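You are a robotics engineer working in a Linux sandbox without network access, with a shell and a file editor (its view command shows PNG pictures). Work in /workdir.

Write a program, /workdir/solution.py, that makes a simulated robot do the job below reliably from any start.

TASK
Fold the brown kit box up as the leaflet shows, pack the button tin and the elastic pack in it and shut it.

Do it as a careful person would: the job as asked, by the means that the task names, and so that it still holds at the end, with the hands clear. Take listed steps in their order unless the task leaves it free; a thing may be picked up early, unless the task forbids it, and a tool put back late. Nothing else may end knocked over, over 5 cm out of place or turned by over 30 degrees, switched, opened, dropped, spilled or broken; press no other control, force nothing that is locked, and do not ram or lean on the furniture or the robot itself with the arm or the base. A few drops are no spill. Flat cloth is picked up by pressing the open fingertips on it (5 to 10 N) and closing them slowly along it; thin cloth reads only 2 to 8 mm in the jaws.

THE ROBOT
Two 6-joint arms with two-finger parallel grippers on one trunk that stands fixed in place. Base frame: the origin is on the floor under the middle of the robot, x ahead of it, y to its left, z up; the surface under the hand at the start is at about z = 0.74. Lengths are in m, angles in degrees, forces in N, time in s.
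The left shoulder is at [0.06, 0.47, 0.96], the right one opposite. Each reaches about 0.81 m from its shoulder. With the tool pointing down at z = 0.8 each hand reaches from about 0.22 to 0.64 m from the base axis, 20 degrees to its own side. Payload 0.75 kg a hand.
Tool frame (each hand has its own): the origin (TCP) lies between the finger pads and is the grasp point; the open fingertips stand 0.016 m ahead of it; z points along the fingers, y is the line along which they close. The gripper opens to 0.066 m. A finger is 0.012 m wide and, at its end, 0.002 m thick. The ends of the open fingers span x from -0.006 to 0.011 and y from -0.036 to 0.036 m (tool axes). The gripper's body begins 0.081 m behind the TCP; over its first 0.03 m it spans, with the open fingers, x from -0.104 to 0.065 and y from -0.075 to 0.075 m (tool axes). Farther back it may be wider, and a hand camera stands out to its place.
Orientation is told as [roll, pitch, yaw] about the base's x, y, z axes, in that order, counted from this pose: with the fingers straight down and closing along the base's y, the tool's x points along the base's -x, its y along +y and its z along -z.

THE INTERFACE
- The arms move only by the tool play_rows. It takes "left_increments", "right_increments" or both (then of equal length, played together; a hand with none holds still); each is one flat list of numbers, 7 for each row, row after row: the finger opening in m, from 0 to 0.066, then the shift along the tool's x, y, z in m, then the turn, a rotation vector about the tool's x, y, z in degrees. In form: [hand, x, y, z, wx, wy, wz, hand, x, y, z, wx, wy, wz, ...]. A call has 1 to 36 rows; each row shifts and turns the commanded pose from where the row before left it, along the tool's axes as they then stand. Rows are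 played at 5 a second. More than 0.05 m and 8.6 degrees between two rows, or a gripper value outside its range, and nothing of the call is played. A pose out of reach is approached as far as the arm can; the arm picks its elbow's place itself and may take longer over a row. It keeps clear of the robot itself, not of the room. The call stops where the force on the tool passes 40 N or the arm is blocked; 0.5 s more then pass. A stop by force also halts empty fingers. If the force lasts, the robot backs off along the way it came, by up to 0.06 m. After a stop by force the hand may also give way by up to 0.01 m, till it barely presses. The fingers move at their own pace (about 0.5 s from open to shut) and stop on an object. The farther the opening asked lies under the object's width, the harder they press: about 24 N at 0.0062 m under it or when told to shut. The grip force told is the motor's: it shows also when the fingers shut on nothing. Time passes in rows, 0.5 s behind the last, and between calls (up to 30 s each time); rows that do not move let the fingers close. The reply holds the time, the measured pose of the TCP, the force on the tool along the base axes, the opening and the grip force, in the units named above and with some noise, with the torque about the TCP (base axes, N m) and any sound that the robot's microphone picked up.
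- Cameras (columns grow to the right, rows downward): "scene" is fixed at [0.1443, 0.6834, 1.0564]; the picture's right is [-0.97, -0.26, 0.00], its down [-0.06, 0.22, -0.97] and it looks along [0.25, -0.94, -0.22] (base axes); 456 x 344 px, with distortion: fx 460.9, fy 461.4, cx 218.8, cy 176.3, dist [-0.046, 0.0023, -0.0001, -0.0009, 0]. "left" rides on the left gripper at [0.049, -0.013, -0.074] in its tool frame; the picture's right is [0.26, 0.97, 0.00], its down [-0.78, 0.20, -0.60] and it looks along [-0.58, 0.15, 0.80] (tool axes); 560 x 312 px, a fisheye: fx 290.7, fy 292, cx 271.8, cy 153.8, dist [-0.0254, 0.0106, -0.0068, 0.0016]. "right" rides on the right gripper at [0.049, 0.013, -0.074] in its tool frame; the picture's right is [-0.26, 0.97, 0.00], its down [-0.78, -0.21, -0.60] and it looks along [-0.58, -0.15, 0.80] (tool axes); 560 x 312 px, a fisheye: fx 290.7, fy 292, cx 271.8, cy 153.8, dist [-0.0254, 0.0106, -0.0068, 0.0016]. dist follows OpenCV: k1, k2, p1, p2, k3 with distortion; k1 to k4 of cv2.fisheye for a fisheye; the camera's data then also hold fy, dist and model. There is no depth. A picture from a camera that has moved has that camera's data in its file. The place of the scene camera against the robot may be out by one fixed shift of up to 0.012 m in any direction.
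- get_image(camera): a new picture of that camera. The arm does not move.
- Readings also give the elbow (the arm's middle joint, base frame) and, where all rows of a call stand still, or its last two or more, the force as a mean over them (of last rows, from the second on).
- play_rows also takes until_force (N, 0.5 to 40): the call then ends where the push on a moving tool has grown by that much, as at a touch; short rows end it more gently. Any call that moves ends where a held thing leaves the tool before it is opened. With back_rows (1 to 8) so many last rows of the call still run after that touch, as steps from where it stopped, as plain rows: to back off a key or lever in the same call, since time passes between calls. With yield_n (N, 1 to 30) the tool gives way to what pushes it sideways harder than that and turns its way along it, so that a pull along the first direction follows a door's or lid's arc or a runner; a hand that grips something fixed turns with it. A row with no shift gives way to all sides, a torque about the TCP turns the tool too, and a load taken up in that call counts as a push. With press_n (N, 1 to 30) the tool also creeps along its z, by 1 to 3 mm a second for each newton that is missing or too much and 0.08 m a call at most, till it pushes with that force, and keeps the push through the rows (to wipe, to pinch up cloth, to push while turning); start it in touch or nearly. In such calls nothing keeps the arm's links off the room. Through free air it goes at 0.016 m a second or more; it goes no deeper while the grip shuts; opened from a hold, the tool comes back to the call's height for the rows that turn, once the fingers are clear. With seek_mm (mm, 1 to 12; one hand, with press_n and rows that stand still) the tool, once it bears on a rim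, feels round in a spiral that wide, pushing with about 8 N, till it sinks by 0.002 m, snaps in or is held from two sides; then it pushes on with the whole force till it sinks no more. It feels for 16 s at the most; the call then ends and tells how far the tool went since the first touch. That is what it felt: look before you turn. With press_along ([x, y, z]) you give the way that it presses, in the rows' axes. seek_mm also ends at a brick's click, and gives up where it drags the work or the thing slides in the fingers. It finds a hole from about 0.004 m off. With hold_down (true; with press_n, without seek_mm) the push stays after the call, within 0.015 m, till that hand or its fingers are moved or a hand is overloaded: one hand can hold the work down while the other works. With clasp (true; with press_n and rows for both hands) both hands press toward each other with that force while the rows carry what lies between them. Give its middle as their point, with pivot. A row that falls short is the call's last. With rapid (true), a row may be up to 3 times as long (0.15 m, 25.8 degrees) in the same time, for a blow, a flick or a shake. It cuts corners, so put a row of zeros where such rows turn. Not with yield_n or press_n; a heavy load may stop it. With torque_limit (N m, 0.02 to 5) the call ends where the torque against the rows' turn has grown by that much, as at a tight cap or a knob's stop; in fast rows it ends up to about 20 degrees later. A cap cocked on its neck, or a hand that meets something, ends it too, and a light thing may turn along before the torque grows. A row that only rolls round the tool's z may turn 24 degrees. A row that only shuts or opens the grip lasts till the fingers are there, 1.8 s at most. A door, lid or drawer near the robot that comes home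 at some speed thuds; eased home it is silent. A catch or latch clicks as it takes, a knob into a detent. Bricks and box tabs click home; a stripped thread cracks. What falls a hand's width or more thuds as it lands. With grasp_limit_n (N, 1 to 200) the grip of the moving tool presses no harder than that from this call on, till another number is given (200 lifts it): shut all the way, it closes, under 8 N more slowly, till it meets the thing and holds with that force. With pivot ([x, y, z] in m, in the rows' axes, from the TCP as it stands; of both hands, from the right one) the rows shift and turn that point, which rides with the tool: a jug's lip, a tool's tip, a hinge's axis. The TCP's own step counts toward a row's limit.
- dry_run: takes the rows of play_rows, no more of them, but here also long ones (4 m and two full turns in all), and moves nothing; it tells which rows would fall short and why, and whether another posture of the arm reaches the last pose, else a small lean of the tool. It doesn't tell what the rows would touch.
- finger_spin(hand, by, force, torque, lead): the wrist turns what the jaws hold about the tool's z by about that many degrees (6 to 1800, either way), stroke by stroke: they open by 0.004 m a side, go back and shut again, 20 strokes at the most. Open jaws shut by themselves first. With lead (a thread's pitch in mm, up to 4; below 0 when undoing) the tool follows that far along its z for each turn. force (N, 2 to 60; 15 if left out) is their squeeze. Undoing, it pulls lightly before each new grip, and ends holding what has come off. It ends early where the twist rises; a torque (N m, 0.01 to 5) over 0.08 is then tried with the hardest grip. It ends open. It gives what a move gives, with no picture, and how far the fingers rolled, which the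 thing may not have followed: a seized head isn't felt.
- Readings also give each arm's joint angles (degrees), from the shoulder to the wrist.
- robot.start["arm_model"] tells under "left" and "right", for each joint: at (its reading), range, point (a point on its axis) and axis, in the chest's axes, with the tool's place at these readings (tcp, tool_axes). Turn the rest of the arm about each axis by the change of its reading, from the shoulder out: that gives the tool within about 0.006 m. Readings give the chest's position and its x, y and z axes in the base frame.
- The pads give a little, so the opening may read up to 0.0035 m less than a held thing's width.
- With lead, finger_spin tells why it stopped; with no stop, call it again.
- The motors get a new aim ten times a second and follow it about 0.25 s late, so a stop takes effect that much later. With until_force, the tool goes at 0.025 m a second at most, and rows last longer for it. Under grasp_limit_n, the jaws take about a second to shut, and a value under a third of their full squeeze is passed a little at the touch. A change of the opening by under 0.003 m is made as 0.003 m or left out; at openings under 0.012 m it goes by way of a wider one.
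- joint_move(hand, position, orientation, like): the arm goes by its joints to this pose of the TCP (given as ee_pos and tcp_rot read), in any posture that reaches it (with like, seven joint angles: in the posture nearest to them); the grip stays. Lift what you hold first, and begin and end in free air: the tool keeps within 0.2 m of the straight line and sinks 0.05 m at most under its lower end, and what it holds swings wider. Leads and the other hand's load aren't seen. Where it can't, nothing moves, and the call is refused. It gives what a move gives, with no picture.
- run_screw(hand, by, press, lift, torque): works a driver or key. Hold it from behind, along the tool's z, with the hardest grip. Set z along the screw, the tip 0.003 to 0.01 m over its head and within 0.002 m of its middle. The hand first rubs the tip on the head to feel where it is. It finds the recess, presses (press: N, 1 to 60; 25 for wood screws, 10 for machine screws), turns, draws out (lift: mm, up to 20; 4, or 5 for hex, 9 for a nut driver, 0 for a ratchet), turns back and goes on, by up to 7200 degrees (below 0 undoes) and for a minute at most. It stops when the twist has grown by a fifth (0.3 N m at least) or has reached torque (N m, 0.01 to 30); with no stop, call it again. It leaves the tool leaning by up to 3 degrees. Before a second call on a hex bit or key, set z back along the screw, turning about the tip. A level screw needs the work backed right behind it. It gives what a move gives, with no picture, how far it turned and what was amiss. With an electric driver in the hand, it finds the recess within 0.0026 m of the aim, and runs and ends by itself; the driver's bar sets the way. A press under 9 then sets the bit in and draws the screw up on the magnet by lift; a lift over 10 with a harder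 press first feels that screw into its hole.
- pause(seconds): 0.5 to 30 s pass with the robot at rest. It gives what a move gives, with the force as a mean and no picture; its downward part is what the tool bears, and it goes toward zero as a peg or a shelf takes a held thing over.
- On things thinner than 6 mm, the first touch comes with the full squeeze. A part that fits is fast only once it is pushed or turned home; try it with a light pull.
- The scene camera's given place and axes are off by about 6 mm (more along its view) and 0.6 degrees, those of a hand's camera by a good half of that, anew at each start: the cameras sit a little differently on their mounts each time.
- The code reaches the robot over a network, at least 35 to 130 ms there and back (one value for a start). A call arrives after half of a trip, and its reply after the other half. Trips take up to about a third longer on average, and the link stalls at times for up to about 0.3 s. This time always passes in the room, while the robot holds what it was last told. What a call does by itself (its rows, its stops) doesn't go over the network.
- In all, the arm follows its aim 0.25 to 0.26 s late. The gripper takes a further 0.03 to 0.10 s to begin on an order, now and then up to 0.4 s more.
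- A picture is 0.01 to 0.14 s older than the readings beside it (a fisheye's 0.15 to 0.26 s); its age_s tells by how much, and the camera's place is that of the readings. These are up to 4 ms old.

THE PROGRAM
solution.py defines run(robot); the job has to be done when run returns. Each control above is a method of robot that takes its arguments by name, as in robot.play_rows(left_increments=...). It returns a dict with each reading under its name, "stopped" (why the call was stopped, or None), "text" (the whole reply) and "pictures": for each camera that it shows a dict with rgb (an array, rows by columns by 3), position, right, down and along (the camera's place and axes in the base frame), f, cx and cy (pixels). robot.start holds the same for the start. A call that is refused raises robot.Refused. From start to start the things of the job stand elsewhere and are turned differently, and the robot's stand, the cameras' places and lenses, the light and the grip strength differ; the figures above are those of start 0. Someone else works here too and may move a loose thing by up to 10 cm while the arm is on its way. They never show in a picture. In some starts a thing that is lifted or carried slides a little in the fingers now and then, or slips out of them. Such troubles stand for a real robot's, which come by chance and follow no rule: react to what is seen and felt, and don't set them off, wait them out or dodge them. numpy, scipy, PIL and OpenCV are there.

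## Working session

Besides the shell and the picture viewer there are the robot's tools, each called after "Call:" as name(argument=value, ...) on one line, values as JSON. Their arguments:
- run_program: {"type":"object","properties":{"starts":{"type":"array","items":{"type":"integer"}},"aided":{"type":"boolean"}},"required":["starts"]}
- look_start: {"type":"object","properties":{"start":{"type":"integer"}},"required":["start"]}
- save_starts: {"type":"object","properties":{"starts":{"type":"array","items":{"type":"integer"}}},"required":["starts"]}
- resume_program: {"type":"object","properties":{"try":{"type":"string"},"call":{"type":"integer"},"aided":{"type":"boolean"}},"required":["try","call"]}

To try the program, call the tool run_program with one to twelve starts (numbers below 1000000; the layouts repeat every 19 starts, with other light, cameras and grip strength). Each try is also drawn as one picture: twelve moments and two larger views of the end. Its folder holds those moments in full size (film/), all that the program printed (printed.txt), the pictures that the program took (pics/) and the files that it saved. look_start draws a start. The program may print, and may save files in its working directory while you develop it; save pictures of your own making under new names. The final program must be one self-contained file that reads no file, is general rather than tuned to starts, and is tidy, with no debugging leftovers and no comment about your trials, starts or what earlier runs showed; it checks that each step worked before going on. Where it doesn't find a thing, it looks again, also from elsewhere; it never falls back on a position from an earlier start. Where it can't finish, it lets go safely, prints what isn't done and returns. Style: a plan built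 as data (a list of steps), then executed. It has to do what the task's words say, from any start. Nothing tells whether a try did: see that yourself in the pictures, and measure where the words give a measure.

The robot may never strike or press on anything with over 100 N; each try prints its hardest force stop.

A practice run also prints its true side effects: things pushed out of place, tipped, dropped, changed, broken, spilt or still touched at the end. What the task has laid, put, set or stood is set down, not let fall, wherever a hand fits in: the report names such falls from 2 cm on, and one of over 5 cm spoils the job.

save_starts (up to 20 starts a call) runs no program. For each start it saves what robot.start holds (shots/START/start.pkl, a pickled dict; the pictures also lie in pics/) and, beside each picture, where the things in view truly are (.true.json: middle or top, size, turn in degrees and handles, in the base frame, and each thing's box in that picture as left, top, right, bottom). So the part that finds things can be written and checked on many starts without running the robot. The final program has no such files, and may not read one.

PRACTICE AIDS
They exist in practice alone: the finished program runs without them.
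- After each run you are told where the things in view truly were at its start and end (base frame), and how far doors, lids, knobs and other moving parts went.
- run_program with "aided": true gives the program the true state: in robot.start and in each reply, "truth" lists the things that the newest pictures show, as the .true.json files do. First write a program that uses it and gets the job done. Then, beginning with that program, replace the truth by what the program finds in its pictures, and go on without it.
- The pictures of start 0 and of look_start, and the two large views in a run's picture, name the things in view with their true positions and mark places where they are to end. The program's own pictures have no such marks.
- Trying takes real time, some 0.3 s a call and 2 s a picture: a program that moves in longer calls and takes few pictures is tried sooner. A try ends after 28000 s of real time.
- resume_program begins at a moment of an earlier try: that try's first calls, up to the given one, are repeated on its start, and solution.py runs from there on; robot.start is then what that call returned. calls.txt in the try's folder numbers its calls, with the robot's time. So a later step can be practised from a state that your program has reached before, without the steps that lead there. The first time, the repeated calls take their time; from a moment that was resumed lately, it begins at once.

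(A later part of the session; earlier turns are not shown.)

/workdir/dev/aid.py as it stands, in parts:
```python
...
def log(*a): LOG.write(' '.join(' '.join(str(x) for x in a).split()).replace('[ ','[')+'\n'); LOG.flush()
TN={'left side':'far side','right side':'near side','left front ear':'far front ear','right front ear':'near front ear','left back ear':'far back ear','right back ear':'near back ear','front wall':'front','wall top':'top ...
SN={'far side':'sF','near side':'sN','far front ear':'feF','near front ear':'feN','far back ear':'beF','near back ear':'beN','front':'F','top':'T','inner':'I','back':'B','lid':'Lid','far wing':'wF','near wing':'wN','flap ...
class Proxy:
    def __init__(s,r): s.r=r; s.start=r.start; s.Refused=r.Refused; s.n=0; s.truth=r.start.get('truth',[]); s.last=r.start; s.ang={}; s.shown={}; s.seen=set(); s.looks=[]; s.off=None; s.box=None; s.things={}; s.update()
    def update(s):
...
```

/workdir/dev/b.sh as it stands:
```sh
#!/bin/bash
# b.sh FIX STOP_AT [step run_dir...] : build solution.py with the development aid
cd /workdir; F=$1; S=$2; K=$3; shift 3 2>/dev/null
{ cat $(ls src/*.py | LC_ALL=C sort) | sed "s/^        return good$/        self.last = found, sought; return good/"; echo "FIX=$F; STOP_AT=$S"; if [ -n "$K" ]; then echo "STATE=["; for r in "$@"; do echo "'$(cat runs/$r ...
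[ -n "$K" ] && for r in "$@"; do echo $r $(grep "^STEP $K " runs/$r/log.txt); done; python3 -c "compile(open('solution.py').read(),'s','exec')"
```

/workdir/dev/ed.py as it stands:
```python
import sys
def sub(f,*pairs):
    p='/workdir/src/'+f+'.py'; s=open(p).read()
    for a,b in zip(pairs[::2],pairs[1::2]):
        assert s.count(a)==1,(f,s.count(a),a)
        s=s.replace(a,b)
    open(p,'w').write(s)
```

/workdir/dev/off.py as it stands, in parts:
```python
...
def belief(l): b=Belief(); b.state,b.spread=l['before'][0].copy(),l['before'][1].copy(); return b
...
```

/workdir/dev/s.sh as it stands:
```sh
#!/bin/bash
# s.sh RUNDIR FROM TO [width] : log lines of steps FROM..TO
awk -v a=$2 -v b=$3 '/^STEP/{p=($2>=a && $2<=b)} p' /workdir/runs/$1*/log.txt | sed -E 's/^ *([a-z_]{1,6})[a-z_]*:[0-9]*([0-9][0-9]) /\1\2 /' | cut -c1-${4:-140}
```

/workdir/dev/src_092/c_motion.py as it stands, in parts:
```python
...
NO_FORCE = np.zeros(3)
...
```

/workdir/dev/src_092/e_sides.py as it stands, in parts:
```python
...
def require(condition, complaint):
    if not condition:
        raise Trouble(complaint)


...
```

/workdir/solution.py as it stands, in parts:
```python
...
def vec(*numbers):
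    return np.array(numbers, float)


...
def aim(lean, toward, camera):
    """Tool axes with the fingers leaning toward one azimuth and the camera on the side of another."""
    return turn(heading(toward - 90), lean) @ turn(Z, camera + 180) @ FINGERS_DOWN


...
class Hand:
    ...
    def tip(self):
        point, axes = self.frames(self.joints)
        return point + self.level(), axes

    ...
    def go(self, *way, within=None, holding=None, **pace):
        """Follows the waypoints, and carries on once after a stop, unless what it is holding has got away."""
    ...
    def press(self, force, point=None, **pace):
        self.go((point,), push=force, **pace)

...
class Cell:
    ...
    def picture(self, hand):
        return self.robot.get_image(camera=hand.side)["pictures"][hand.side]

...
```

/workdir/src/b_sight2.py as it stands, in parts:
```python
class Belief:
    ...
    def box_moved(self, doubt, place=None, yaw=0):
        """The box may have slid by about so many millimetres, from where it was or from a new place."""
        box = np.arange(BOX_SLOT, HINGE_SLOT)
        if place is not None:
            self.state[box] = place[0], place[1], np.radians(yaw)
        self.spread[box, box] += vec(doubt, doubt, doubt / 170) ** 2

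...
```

```bash
cd /workdir && cp solution.py dev/solution_092.py && dev/b.sh 0 5; grep -c "ear is not" runs/08[3-9]*/log.txt runs/09*/log.txt 2>/dev/null | grep -v ":0"; sed -n 60,125p src/a_geometry.py
```

```text
runs/087_start125/log.txt:2
runs/091_start154/log.txt:5
38:058: pinch+drag down 28N (T>72) -> open -> press top 20-28N => "heard: click, click", T90 I89. cp 058_start6 front 269. Dwell at T=95 helps. Retry if no click.
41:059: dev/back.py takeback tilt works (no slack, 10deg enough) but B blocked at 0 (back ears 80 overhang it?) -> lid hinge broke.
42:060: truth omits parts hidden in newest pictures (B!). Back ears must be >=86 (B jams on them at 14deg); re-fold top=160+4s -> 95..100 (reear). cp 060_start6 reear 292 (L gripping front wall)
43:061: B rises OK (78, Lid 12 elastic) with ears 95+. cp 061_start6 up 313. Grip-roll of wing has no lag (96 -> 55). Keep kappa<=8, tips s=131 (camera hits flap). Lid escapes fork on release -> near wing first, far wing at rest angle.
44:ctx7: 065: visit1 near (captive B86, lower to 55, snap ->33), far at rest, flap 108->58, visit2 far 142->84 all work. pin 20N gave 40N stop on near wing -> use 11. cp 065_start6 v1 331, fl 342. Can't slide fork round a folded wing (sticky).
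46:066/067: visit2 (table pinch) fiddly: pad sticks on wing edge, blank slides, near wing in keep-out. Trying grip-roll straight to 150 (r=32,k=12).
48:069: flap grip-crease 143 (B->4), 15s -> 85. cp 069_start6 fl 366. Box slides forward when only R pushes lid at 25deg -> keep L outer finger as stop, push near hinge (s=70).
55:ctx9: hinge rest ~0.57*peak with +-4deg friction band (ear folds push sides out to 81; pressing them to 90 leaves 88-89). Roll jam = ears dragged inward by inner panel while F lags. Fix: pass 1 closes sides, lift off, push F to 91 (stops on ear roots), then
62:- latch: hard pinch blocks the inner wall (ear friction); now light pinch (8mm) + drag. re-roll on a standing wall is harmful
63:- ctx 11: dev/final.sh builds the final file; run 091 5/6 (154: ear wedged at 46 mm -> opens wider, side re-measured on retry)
# ------------------------------------------------------------------------------ the arms

UPPER_ARM, FOREARM, WRIST_TO_TCP, ELBOW_BEND = 305.9, 300.0, 199.7, np.radians(11.22)
SHOULDER = {"left": vec(60, 470, 960), "right": vec(60, -470, 960)}
JOINT_RANGE = np.radians([[-175, 175], [-104, 70], [26, 178], [-175, 175], [8.6, 126], [-175, 175]])
STIFFNESS = vec(150, 265, 227, 60, 37, 10) * 1000                    # N mm per radian
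FRICTION_BAND = np.radians([0.31, 0.55, 0.46, 0.17, 0.12, 0.27])
SAG = np.array([[0, 0, 0, 0], [5.5, 4.3, 0.6, 0], [0, 2.85, 5.7, -1],
                [0, 0, 8.7, 0.8], [0, 0, 3.5, 1.75], [0, 0, 0, 0]]) * 9.81e-6
TIP = vec(2.3, 0, 16)                                                # between the fingertips, tool axes


def arm_pose(side, q):
    """The TCP, the tool's axes, and each joint's axis with a point on it."""
    waist = rotation(Z * q[0])
    elbow = SHOULDER[side] + UPPER_ARM * (waist @ rotation(Y * (q[1] + ELBOW_BEND)))[:, 2]
    forearm = waist @ rotation(Y * (q[1] + q[2]))
    wrist = elbow + FOREARM * forearm[:, 2]
    rolled = forearm @ rotation(Z * q[3])
    axes = rolled @ rotation(Y * q[4]) @ rotation(Z * q[5])
    joints = np.array([Z, waist[:, 1], waist[:, 1], forearm[:, 2], rolled[:, 1], axes[:, 2]])
    points = np.array([SHOULDER[side], SHOULDER[side], elbow, wrist, wrist, wrist])
    return wrist + WRIST_TO_TCP * axes[:, 2], axes, joints, points


def arm_joints(side, tcp, axes):
    """The joint angles of a pose, with the elbow up and the wrist bent down."""
    d = tcp - WRIST_TO_TCP * axes[:, 2] - SHOULDER[side]
    waist = np.arctan2(d[1], d[0])
    elbow = np.arccos(np.clip((d @ d - UPPER_ARM ** 2 - FOREARM ** 2) / (2 * UPPER_ARM * FOREARM), -1, 1))
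    upper = np.arctan2(np.hypot(d[0], d[1]), d[2]) - np.arctan2(FOREARM * np.sin(elbow),
                                                                UPPER_ARM + FOREARM * np.cos(elbow))
    m = (rotation(Z * waist) @ rotation(Y * (upper + elbow))).T @ axes
    return vec(waist, upper - ELBOW_BEND, elbow + ELBOW_BEND, np.arctan2(m[1, 2], m[0, 2]),
               np.arccos(np.clip(m[2, 2], -1, 1)), np.arctan2(m[2, 1], -m[2, 0]))


def sag(side, q):
    """How far each joint gives way under the arm's own weight."""
    _, axes, joints, points = arm_pose(side, q)
    links = np.array([points[2] - points[0], points[3] - points[2], 100 * axes[:, 2], 100 * axes[:, 0]])
    return (SAG * (joints @ np.cross(links, Z).T)).sum(1)


def finger_points(opening, sides, depth):
    """Points on the fingers up to a depth behind their tips, in tool axes from TIP."""
    d, k, outer = (a.ravel() for a in np.meshgrid(np.arange(0, depth + 1, 2.0), np.linspace(0, 1, 5), (0, 1)))
    x = (-4.9 - 0.364 * d) * (1 - k) + (4.9 + 0.23 * d) * k
    y = opening / 2 + np.where(outer, 2 + 0.364 * d, 0.087 * d)
    return np.concatenate([np.c_[x, side * y, -d] for side in sides])


def finger_at(point, axes, opening, finger):
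    """The waypoint that puts one fingertip (+1 or -1 along the tool's y) at a point."""
    return np.asarray(point, float) - axes[:, 1] * finger * opening / 2, axes, opening


# ------------------------------------------------------------------------------ the box

TABLE, CARD = 740.0, 3.0
FAR, NEAR = 1, -1                                                    # the box's ends, along u


def mirrored(outline):
    return [(-u, v) for u, v in outline][::-1]
```

Call:
run_program(starts=[174], aided=true)

```text
start 174: the program ran to its end; ended at 260 s after 163 calls; force stops 0; side effects: kit box is still touched; picture: runs/093_start174/film.png
truly, at the start (base frame, m): brown kit box middle [0.449, -0.103, 0.741], turned -180.0 degrees; button tin middle [0.456, 0.234, 0.755], turned 40.0 degrees; brown kit box inside top [0.449, -0.104, 0.743], turned -180.0 degrees; elastic pack middle [0.407, 0.302, 0.755], turned 31.0 degrees; notions tray middle [0.432, 0.268, 0.746], turned 36.0 degrees; brown kit box right side middle [0.328, -0.103, 0.741], turned to 0.0 degrees (shut 90.0, open 0.0); brown kit box right front ear middle [0.328, 0.01, 0.741], turned to -0.0 degrees (shut 90.0, open 0.0); brown kit box right back ear middle [0.328, -0.214, 0.741], turned to 0.0 degrees (shut 90.0, open 0.0); brown kit box front wall middle [0.449, 0.009, 0.741], turned to -0.0 degrees (shut 90.0, open 0.0); brown kit box wall top middle [0.449, 0.036, 0.741], turned to -0.0 degrees (shut 90.0, open 0.0); brown kit box inner wall middle [0.449, 0.064, 0.741], turned to -0.0 degrees (shut 90.0, open 0.0); brown kit box back wall middle [0.449, -0.214, 0.741], turned to -0.0 degrees (shut 90.0, open 0.0); brown kit box right lid wing middle [0.338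, -0.323, 0.741], turned to 0.0 degrees (shut 90.0, open 0.0); brown kit box left side middle [0.57, -0.103, 0.741], turned to 0.0 degrees (shut 90.0, open 0.0); brown kit box left front ear middle [0.57, 0.01, 0.741], turned to -0.0 degrees (shut 90.0, open 0.0)
truly, at the end (base frame, m): brown kit box middle [0.402, -0.189, 0.741], turned -178.0 degrees; button tin middle [0.456, 0.234, 0.755], turned 40.0 degrees; brown kit box inside top [0.402, -0.191, 0.743], turned -178.0 degrees; elastic pack middle [0.407, 0.302, 0.755], turned 31.0 degrees; brown kit box front wall middle [0.398, -0.078, 0.741], turned to 0.0 degrees (shut 90.0, open 0.0); brown kit box wall top middle [0.397, -0.05, 0.742], turned to -0.0 degrees (shut 90.0, open 0.0); brown kit box inner wall middle [0.396, -0.023, 0.742], turned to -0.0 degrees (shut 90.0, open 0.0); brown kit box left front ear middle [0.502, -0.074, 0.766], turned to -12.1 degrees (shut 90.0, open 0.0); brown kit box left side middle [0.5, -0.186, 0.766], turned to 86.3 degrees (shut 90.0, open 0.0); brown kit box right front ear middle [0.279, -0.081, 0.75], turned to 0.6 degrees (shut 90.0, open 0.0); brown kit box right side middle [0.282, -0.193, 0.75], turned to 20.7 degrees (shut 90.0, open 0.0); brown kit box back wall middle [0.405, -0.3, 0.741], turned to 0.0 degrees (shut 90.0, open 0.0); brown kit box lid middle [0.409, -0.406, 0.741], turned to -0.0 degrees (shut 90.0, open 0.0); brown kit box right lid wing middle [0.298, -0.413, 0.742], turned to 0.4 degrees (shut 90.0, open 0.0); brown kit box left back ear middle [0.509, -0.296, 0.766], turned to -12.1 degrees (shut 90.0, open 0.0); brown kit box lid flap middle [0.412, -0.508, 0.742], turned to 0.0 degrees (shut 90.0, open 0.0)
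truly, parts that move: brown kit box right side turns from 90 (shut) to 0 (open) degrees: 0 at the start, 0 to 50 on the way, 20.7 at the end; brown kit box right front ear turns from 90 (shut) to 0 (open) degrees: -0 at the start, -0 to 0.7 on the way, 0.6 at the end; brown kit box right back ear turns from 90 (shut) to 0 (open) degrees: 0 at the start, -1.4 to 1.2 on the way, -1.2 at the end; brown kit box front wall turns from 90 (shut) to 0 (open) degrees: -0 at the start, -0 to 0.4 on the way, 0 at the end; brown kit box wall top turns from 90 (shut) to 0 (open) degrees: -0 at the start, -0 to -0 on the way, -0 at the end; brown kit box inner wall turns from 90 (shut) to 0 (open) degrees: -0 at the start, -0 to -0 on the way, -0 at the end; brown kit box back wall turns from 90 (shut) to 0 (open) degrees: -0 at the start, -0.6 to 0.1 on the way, 0 at the end; brown kit box right lid wing turns from 90 (shut) to 0 (open) degrees: 0 at the start, 0 to 0.4 on the way, 0.4 at the end
lift the near side: the ear is not between the fingers
lift the near side: the ear is not between the fingers
```

```bash
cd /workdir && grep -E "^off" runs/093_start174/log.txt; dev/s.sh 093_start174 1 1 150 | grep -E "pinch|LOOK"; dev/s.sh 093_start174 4 4 150 | grep -E "pinch|LOOK|PRINT"; for r in runs/08[67]*/ runs/091*/; do echo $r $(grep "^off" $r/log.txt | sed 's/.*R //') $(grep -A1 -E "pinch_0[67]" $r/log.txt | grep -oE "g[0-9.]+" | awk '{printf "%s ",$1}' | sed 's/g6[12].[0-9] //g'); done; sed -n 126,160p src/a_geometry.py
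```

```text
off [0.9 0.2 -1. ] L [-0.4 0.1 0.2 1.1 -1.5 -1.4] R [-0.9 -0.2 0.1 2.7 0.8 0.5]
LOOK 5 r ok 221 240 err [1.7 0.6 0.4]
pinch_03 r [119 -103 84] e [0 2 4] f [-18 -10 -1] g62.1 kit[768 -90 873 -97 0]
pinch_04 r [118 -106 10] e [0 -1 0] f [-10 -4 3] g62.1
pinch_05 r [119 -106 0] e [1 -1 -2] f [0 0 15] g61.1
pinch_06 r [118 -108 -1] e [-1 -3 -3] f [10 4 7] g42.6 box 446 -102 -1
pinch_10 r [117 -109 0] e [0 -1 0] f [8 5 -3] g42.6 box 446 -104 -1
LOOK 6 r ok 181 247 err [5.4 2.2 -0.1] sF 18/22~2
pinch_03 r [-119 -104 78] e [0 1 -2] f [2 0 3] g62.1
pinch_04 r [-120 -105 9] e [-1 0 -1] f [0 1 4] g62.1
pinch_05 r [-121 -106 0] e [-2 -1 -2] f [-2 1 14] g62.1
pinch_06 r [-120 -106 2] e [-1 -1 0] f [-5 -4 20] g48.0 sN=4
PRINT lift the near side: the ear is not between the fingers
LOOK 9 r ok 255 272 err [2.2 0.6 0.6]
pinch_03 r [-119 -105 79] e [0 0 -1] f [2 0 3] g62.1
pinch_04 r [-120 -105 9] e [-1 0 -1] f [0 2 4] g62.1
pinch_05 r [-120 -107 0] e [-2 -2 -2] f [0 0 13] g62.1
pinch_06 r [-120 -106 2] e [-2 -1 0] f [-6 -2 19] g48.3 sN=4
PRINT lift the near side: the ear is not between the fingers
LOOK 10 r ok 251 270 err [2.1 1.2 0.1]
pinch_03 r [-119 -106 79] e [0 -1 -1] f [1 0 4] g62.1
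pinch_04 r [-118 -104 11] e [0 1 1] f [-1 -2 -6] g62.1
pinch_05 r [-118 -104 1] e [0 1 -1] f [2 1 5] g61.4
pinch_06 r [-121 -105 -1] e [-3 0 -3] f [-4 0 6] g42.6
pinch_10 r [-120 -105 -1] e [1 1 0] f [-2 -3 1] g42.6 box 403 -190 1
LOOK 11 r ok 236 251 err [2.4 0.9 0. ]
runs/086_start100/ [-0.2 -0.3 0.4 1.4 0.3 -1.7]
runs/086_start101/ [0.4 0.1 -0. -3.6 -0.3 -0.1]
runs/086_start102/ [0.5 0.2 -0.1 -1. -1.2 -0.4]
runs/086_start103/ [0.7 0.1 -0.1 -1.1 -2.6 -0.8]
runs/086_start107/ [-0.4 0.1 0.4 0.3 -0.8 -0.7]
runs/086_start111/ [0. -0. 0. -0.1 -1.4 1. ]
runs/087_start115/ [-0.5 -0.1 0.5 1.4 -0.9 -0.8]
runs/087_start116/ [0.4 0.2 0.2 -3.8 -0.7 3.4]
runs/087_start117/ [-1. -0.1 -0. 2.7 0.9 0.2]
runs/087_start118/ [0.5 0.1 0.2 -2.9 -0.1 -3.1]
runs/087_start125/ [0.3 -0.1 -0. 0.6 -1.1 -2.4]
runs/087_start127/ [-0.1 0.1 0.4 -1.5 0.8 -3. ]
runs/087_start132/ [-0.1 0.1 -0.1 0.2 -0.3 2.3]
runs/087_start133/ [0.3 0.2 -0. -1.6 -0.2 0.5]
runs/091_start152/ [0.2 -0. -0.1 -1.6 -0.2 0.7]
runs/091_start154/ [0.4 0.2 0.2 -3.9 -0.8 3.2]
runs/091_start157/ [-0.1 -0.2 0.3 1.5 0.3 -1.5]
runs/091_start160/ [0.8 -0.1 -0.1 -1.1 -2.7 -0.7]
runs/091_start165/ [-0. 0.2 0.5 -1.3 0.7 -2.8]
runs/091_start170/ [-0. 0.1 -0. 0.3 -0.4 2.5]

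def symmetric(half):
    return half + mirrored(half)


def end(part, s):
    return ("far " if s > 0 else "near ") + part


# name: (parent, point on the hinge, direction of the hinge, outline in the flat blank)
PANELS = {
    "floor": (None, None, None, symmetric([(96.5, -86.6), (96.5, 86.6)])),
    "front": ("floor", (0, 86.6), (1, 0), symmetric([(95, 86.6), (95, 135.7)])),
    "top": ("front", (0, 135.7), (1, 0), symmetric([(93, 135.7), (93, 142.5)])),
    "inner": ("top", (0, 142.5), (1, 0),
              symmetric([(92, 142.5), (92, 187.5), (72, 187.5), (70, 190.7), (40, 190.7), (38, 187.5)])),
    "back": ("floor", (0, -86.6), (-1, 0), symmetric([(95, -135.4), (95, -86.6)])),
    "lid": ("back", (0, -135.4), (-1, 0), symmetric([(92, -298.1), (92, -135.4)])),
    "flap": ("lid", (0, -298.1), (-1, 0), symmetric([(76, -338), (88, -298.1)])),
}
for _s, _draw in ((FAR, list), (NEAR, mirrored)):
    PANELS[end("side", _s)] = ("floor", (96.5 * _s, 0), (0, -_s), _draw(
        [(96.5, -83.2), (145.5, -83.2), (145.5, 83.2), (96.5, 83.2)]))
    PANELS[end("front ear", _s)] = (end("side", _s), (0, 83.2), (1, 0), _draw(
        [(100, 83.2), (143.6, 83.2), (143.6, 122), (133.5, 141.6), (100, 141.6)]))
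    PANELS[end("back ear", _s)] = (end("side", _s), (0, -83.2), (-1, 0), _draw(
        [(100, -83.2), (100, -139.2), (133, -139.2), (143.4, -120), (143.4, -83.2)]))
    PANELS[end("wing", _s)] = ("lid", (92 * _s, 0), (0, -_s), _draw(
        [(92, -141), (92, -290.7), (131.7, -277), (131.7, -186), (122, -166), (108.3, -149)]))


def panel_frame(name, angles):
    """Axes and shift that take a panel from the flat blank to its place at these hinge angles."""
    parent, point, direction, _ = PANELS[name]
    if parent is None:
```

```bash
cd /workdir && sed -n 1,221p src/c_motion.py
```

```text
# ------------------------------------------------------------------------------ moving a hand

NO_FORCE = np.zeros(3)
ROWS_PER_SECOND, ROWS_PER_CALL = 5, 36
OPEN = 66


@dataclass(frozen=True)
class Order:
    """One row of a move: what is wanted, and the pose commanded so that the soft arm gets there."""
    joints: np.ndarray
    opening: float
    force: np.ndarray
    friction: np.ndarray
    nudge: np.ndarray
    tcp: np.ndarray
    axes: np.ndarray
    leg: int = 0


def increment(before, after):
    shift = before.axes.T @ (after.tcp - before.tcp) / 1000
    twist = np.degrees(rotation_vector(before.axes.T @ after.axes))
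    return [float(x) for x in (np.clip(after.opening, 0, OPEN) / 1000, *shift, *twist)]


class Hand:
    """An arm with its gripper and camera.

    A waypoint is (point, axes, opening, force) in the box frame: the point lies between the
    fingertips, and the force is what they are to exert. Entries left out or None stay as they are.
    """

    def __init__(self, cell, side, start):
        self.cell, self.side = cell, side
        self.read(start)
        self.bias, self.bias_readings = np.zeros(6), 0
        self.touch = None
        self.mount = None
        self.order = None
        self.resume(self.opening)
        self.order = replace(self.order, axes=FINGERS_DOWN)

    def read(self, reply):
        axes = Rotation.from_euler("xyz", reply[self.side + "_tcp_rot"], degrees=True).as_matrix()
        self.joints = arm_joints(self.side, 1000 * np.array(reply[self.side + "_ee_pos"]), axes @ FINGERS_DOWN)
        self.opening = 1000 * reply[self.side + "_opening"]
        self.readings = list(reply[self.side + "_joint angles"])

    def resume(self, opening):
        """Takes the command up from where the arm stands, as the robot does after a stop."""
        tcp, axes = arm_pose(self.side, self.joints + sag(self.side, self.joints) + self.bias)[:2]
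        self.order = Order(self.joints, opening, NO_FORCE, np.zeros(6), np.zeros(6), tcp, axes)

    def frames(self, joints):
        """The tip's place and the tool's axes in the box frame, by the calibration alone."""
        offsets, shift = self.cell.belief.arm(self.side)
        box_axes, box_origin = self.cell.belief.box()
        tcp, axes = arm_pose(self.side, joints + offsets)[:2]
        return box_axes.T @ (tcp + shift + axes @ TIP - box_origin), box_axes.T @ axes

    def level(self):
        """The correction in height that the last press on the box's floor has shown."""
        return NO_FORCE if self.touch is None else Z * (2 - self.frames(self.touch)[0][2])

    def tip(self):
        point, axes = self.frames(self.joints)
        return point + self.level(), axes

    def goal(self):
        point, axes = self.frames(self.order.joints)
        return point + self.level(), axes

    def extend(self, orders, **changes):
        """Appends rows that allow for sag, friction and the force to be exerted."""
        last = orders[-1]
        order = replace(last, **changes)
        tcp, axes, joints, points = arm_pose(self.side, order.joints)
        torque = np.cross(joints, tcp + axes @ TIP - points) @ (self.cell.belief.box()[0] @ order.force)
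        tcp, axes = arm_pose(self.side, order.joints + sag(self.side, order.joints) + self.bias + order.nudge
                             + order.friction * FRICTION_BAND + torque / STIFFNESS)[:2]
        twist = rotation_vector(last.axes.T @ axes)
        rows = int(max(np.linalg.norm(tcp - last.tcp) / 48, np.degrees(np.linalg.norm(twist)) / 8.4)) + 1
        for k in np.arange(1, rows + 1) / rows:
            orders.append(replace(order, tcp=last.tcp + k * (tcp - last.tcp), axes=last.axes @ rotation(k * twist)))

    def solve(self, point, axes):
        """The joint readings at which the tip has this pose."""
        offsets, shift = self.cell.belief.arm(self.side)
        box_axes, box_origin = self.cell.belief.box()
        tcp = box_axes @ (point - self.level() - axes @ TIP) + box_origin - shift
        return arm_joints(self.side, tcp, box_axes @ axes) - offsets

    def bring(self, joints, point):
        """Puts the tip on a point by the first three joints."""
        offsets, shift = self.cell.belief.arm(self.side)
        box_axes, box_origin = self.cell.belief.box()
        wanted, joints = box_axes @ (point - self.level()) + box_origin - shift, joints + offsets
        for _ in range(5):
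            tcp, axes, directions, points = arm_pose(self.side, joints)
            tip = tcp + axes @ TIP
            slope = np.cross(directions[:3], tip - points[:3]).T
            joints[:3] += np.linalg.solve(slope.T @ slope + 10 * np.eye(3), slope.T @ (wanted - tip))
        joints -= offsets
        if (joints < JOINT_RANGE[:, 0]).any() or (joints > JOINT_RANGE[:, 1]).any():
            raise Trouble(f"the {self.side} hand cannot reach {np.round(point)} of the box")
        return joints

    def plan(self, way, speed=150, spin=35, ramp=0, push=None):
        """Rows that take the tip along straight legs and ease out; ramp paces the jaws in mm/s."""
        orders = [self.order]
        here, axes = self.goal()
        for leg, waypoint in enumerate(way):
            last = orders[-1]
            given = list(waypoint) + [None] * (4 - len(waypoint))
            there, to_axes, opening, force = (old if new is None else new for new, old in
                                              zip(given, (here, axes, last.opening, last.force)))
            there, force = np.array(there, float), np.array(force, float)
            change = self.solve(there, to_axes) - last.joints
            length, angle = np.linalg.norm(there - here), angle_between(axes, to_axes)
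            seconds = max(length / speed, angle / spin, np.degrees(np.abs(change[3:]).max()) / 75,
                          abs(opening - last.opening) / ramp if ramp else 0)
            rows = max(1, int(np.ceil(seconds * ROWS_PER_SECOND - 0.01)))
            parts = list(np.arange(1, rows + 1) / rows)
            if leg == len(way) - 1 and max(length / 6, angle / 2) > rows:
                parts[-1:] = [1 - rest / rows for rest in (0.45, 0.17, 0.05, 0)]
            for k in parts:
                joints = self.bring(last.joints + k * change, here + k * (there - here))
                step = joints - orders[-1].joints
                self.extend(orders, joints=joints, leg=leg, force=last.force + k * (force - last.force),
                            opening=last.opening + k * (opening - last.opening) if ramp else opening,
                            friction=np.clip(orders[-1].friction + step / np.radians(0.05), -1, 1),
                            nudge=orders[-1].nudge * np.exp(-np.abs(step).max() / 0.15))
            here, axes = there, to_axes
        if ramp:
            orders = self.delay_jaws(orders)
        if push is not None:
            force = orders[-1].force
            for k in (1 / 3, 2 / 3, 1):
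                self.extend(orders, force=force + k * (np.array(push) - force))
        return orders[1:]

    def delay_jaws(self, orders):
        """The jaws answer sooner than the arm, and only to changes of 3 mm."""
        opening, delayed = orders[0].opening, orders[:1]
        for before, order in zip(orders, orders[1:]):
            if abs(before.opening - opening) >= 3.1:
                opening = before.opening
            delayed.append(replace(order, opening=opening))
        return delayed + orders[-1:]

    def go(self, *way, within=None, holding=None, **pace):
        """Follows the waypoints, and carries on once after a stop, unless what it is holding has got away."""
        for _ in range(2):
            orders = self.plan(way, **pace)
            stop = self.cell.play({self: orders})
            if not stop:
                break
            if holding and "left the tool" in stop:
                raise Trouble(f"{holding} has slipped from the fingers")
            done = self.reached(orders).leg
            way = [merged(way[:done + 1], orders[0].force)] + list(way[done + 1:])
        else:
            if "force" in stop or "block" in stop:
                raise Trouble(f"the {self.side} hand is held up: {stop}")
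        if within:
            self.settle(within)

    def reached(self, orders):
        return min(reversed(orders), key=lambda order: np.abs(order.joints - self.joints).sum())

    def anchor(self):
        """In free air: states the commanded pose outright, as increments drift, and learns the arm's steady miss."""
        robot, order = self.cell.robot, self.order
        orientation = Rotation.from_matrix(order.axes @ FINGERS_DOWN).as_euler("xyz", degrees=True)
        try:
            self.cell.take(robot.joint_move(hand=self.side, position=list(order.tcp / 1000),
                                            orientation=list(orientation), like=self.readings))
        except robot.Refused:
            return
        self.bias_readings += 1
        part = np.clip(order.joints - self.joints + order.nudge, -0.01, 0.01) / min(self.bias_readings + 3, 10)
        self.bias = self.bias + part
        self.order = replace(order, nudge=order.nudge - part)

    def settle(self, within):
        """Nudges the joints till the tip rests on its goal."""
        for _ in range(6):
            if np.linalg.norm(self.tip()[0] - self.goal()[0]) < within:
                return
            order, orders = self.order, [self.order]
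            miss = order.joints - self.joints
            way = np.sign(miss)
            matters = np.abs(miss) * (450, 450, 350, 200, 200, 20) > 0.2
            reverses = matters & (way * order.friction <= 0.9)
            self.extend(orders, nudge=order.nudge + matters * miss - reverses * 0.25 * way * FRICTION_BAND,
                        friction=np.where(matters, way, order.friction))
            self.cell.play({self: orders[1:]})

    def press(self, force, point=None, **pace):
        self.go((point,), push=force, **pace)

    def back_off(self, opening, distance):
        """Opens the jaws and draws them back along the fingers."""
        point, axes = self.tip()
        self.go((point, axes, opening, NO_FORCE), STAY, STAY, (point - axes[:, 2] * distance,))


STAY, SHUT = (None,), (None, None, 0)


def merged(way, force):
    """The last of these waypoints with the entries that it inherits filled in."""
    entries = [None, None, None, force]
    for waypoint in way:
        for k, entry in enumerate(waypoint):
            if entry is not None:
                entries[k] = entry
    return tuple(entries)
```

```bash
cd /workdir && dev/s.sh 093_start174 4 4 130 | sed -n 6,12p; cat > dev/x.py <<'E'

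def pinch_ear(cell, s):
    hand, place = cell.right, vec(118.5 * s, -105, 0); R=cell.robot
    def axes(lean): return aim(lean, 90 + 90 * s, -90)
    def st(t):
        p,a=hand.tip(); log('X',t,p,'tilt %.1f'%np.degrees(a[2,1]),'f',np.array(R.last['right_ft_force']),'m',100*np.array(R.last['right_moment']),'g%.1f'%hand.opening,R.last['right_gripper_force'],'box',R.box,'sN',R.ang['near side'],R.ang['near back ear'],R.ang['back'])
    hand.touch = None
    hand.go((place + 80 * Z, axes(2.5), 62))
    hand.go((place + 10 * Z,), speed=100, within=2.5); st('above')
    hand.press(-12 * Z, place + 2 * Z, speed=30); st('down')
    for o in (58.9, 55.8, 52.7, 49.6, 46.5):
        hand.go((None,None,o)); st(o)
    cv2.imwrite('a.png',cell.picture(hand)['rgb'][...,::-1])
    hand.go((None, axes(1.5)), (None, axes(0.3))); st('rock')
    for o in (43.4,40.3,37.2,0):
        hand.go((None,None,o)); st(o)
    cv2.imwrite('b.png',cell.picture(hand)['rgb'][...,::-1])
    for f in (9,6,3,0):
        hand.press(-f*Z); st('f%d'%f)
    raise SystemExit
E
dev/b.sh 0 5 4 093_start174; cat dev/x.py >> solution.py
```

```text
PRINT lift the near side: the ear is not between the fingers
<lambda>:1738 r [-119 -105 1] e [1 1 -1] f [-4 -1 4] g42.6 box 391 -191 0
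<lambda>:1739 r [-119 -106 35] e [0 0 -1] f [-1 -1 -6] g56.6 box 395 -190 0 sN=1
<lambda>:1740 r [-119 -105 120] e [1 0 0] f [-2 -1 -6] g56.6
<lambda>:1741 r [0 -260 198] e [0 0 -2] f [-8 0 -2] g56.6
<lambda>:1738 l [-45 109 87] e [0 1 0] f [6 -10 -4] g0.0
<lambda>:1739 l [-51 131 111] e [0 0 -3] f [6 -12 -4] g14.1
093_start174 STEP 4 lift the near side call 83 t 116
```

```bash
cd /workdir && python3 - <<'E'
import sys; sys.path.insert(0,'dev')
from ed import sub
sub('e_sides','''    cell.belief.box_moved(3)
    require(40 < hand.opening < 45, "the ear is not between the fingers")
    hand.go(hand.tip(), push=NO_FORCE)
''','''    cell.belief.box_moved(3)
    if hand.opening > 45:
        hand.press(-3 * Z)
    hand.go(hand.tip(), push=NO_FORCE)
    require(40 < hand.opening < 45, "the ear is not between the fingers")
''')
E
grep -B3 -A1 "ear is not" runs/087_start125/log.txt | cut -c1-120; dev/b.sh 0 99
```

```text
pinch_ear:1004 r [-119 -105 10] e [0 0 0] f [1 1 3] g61.9
pinch_ear:1005 r [-120 -106 1] e [-2 -1 -1] f [0 1 10] g61.9 sF=87
pinch_ear:1006 r [-121 -106 2] e [-2 -1 0] f [-6 -2 19] g45.9 sN=4
PRINT lift the near side: the ear is not between the fingers
<lambda>:1730 r [-122 -106 0] e [-1 -1 -2] f [-5 -2 2] g42.5 sN=2
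--
pinch_ear:1004 r [-119 -106 9] e [0 -1 -1] f [1 1 4] g61.9
pinch_ear:1005 r [-119 -107 0] e [-1 -2 -2] f [2 1 16] g61.9
pinch_ear:1006 r [-119 -106 2] e [0 -1 0] f [-6 -4 23] g47.3 beN=2 sN=4
PRINT lift the near side: the ear is not between the fingers
<lambda>:1730 r [-119 -106 1] e [0 0 -1] f [-4 -2 2] g42.5 box 397 -193 -1
```

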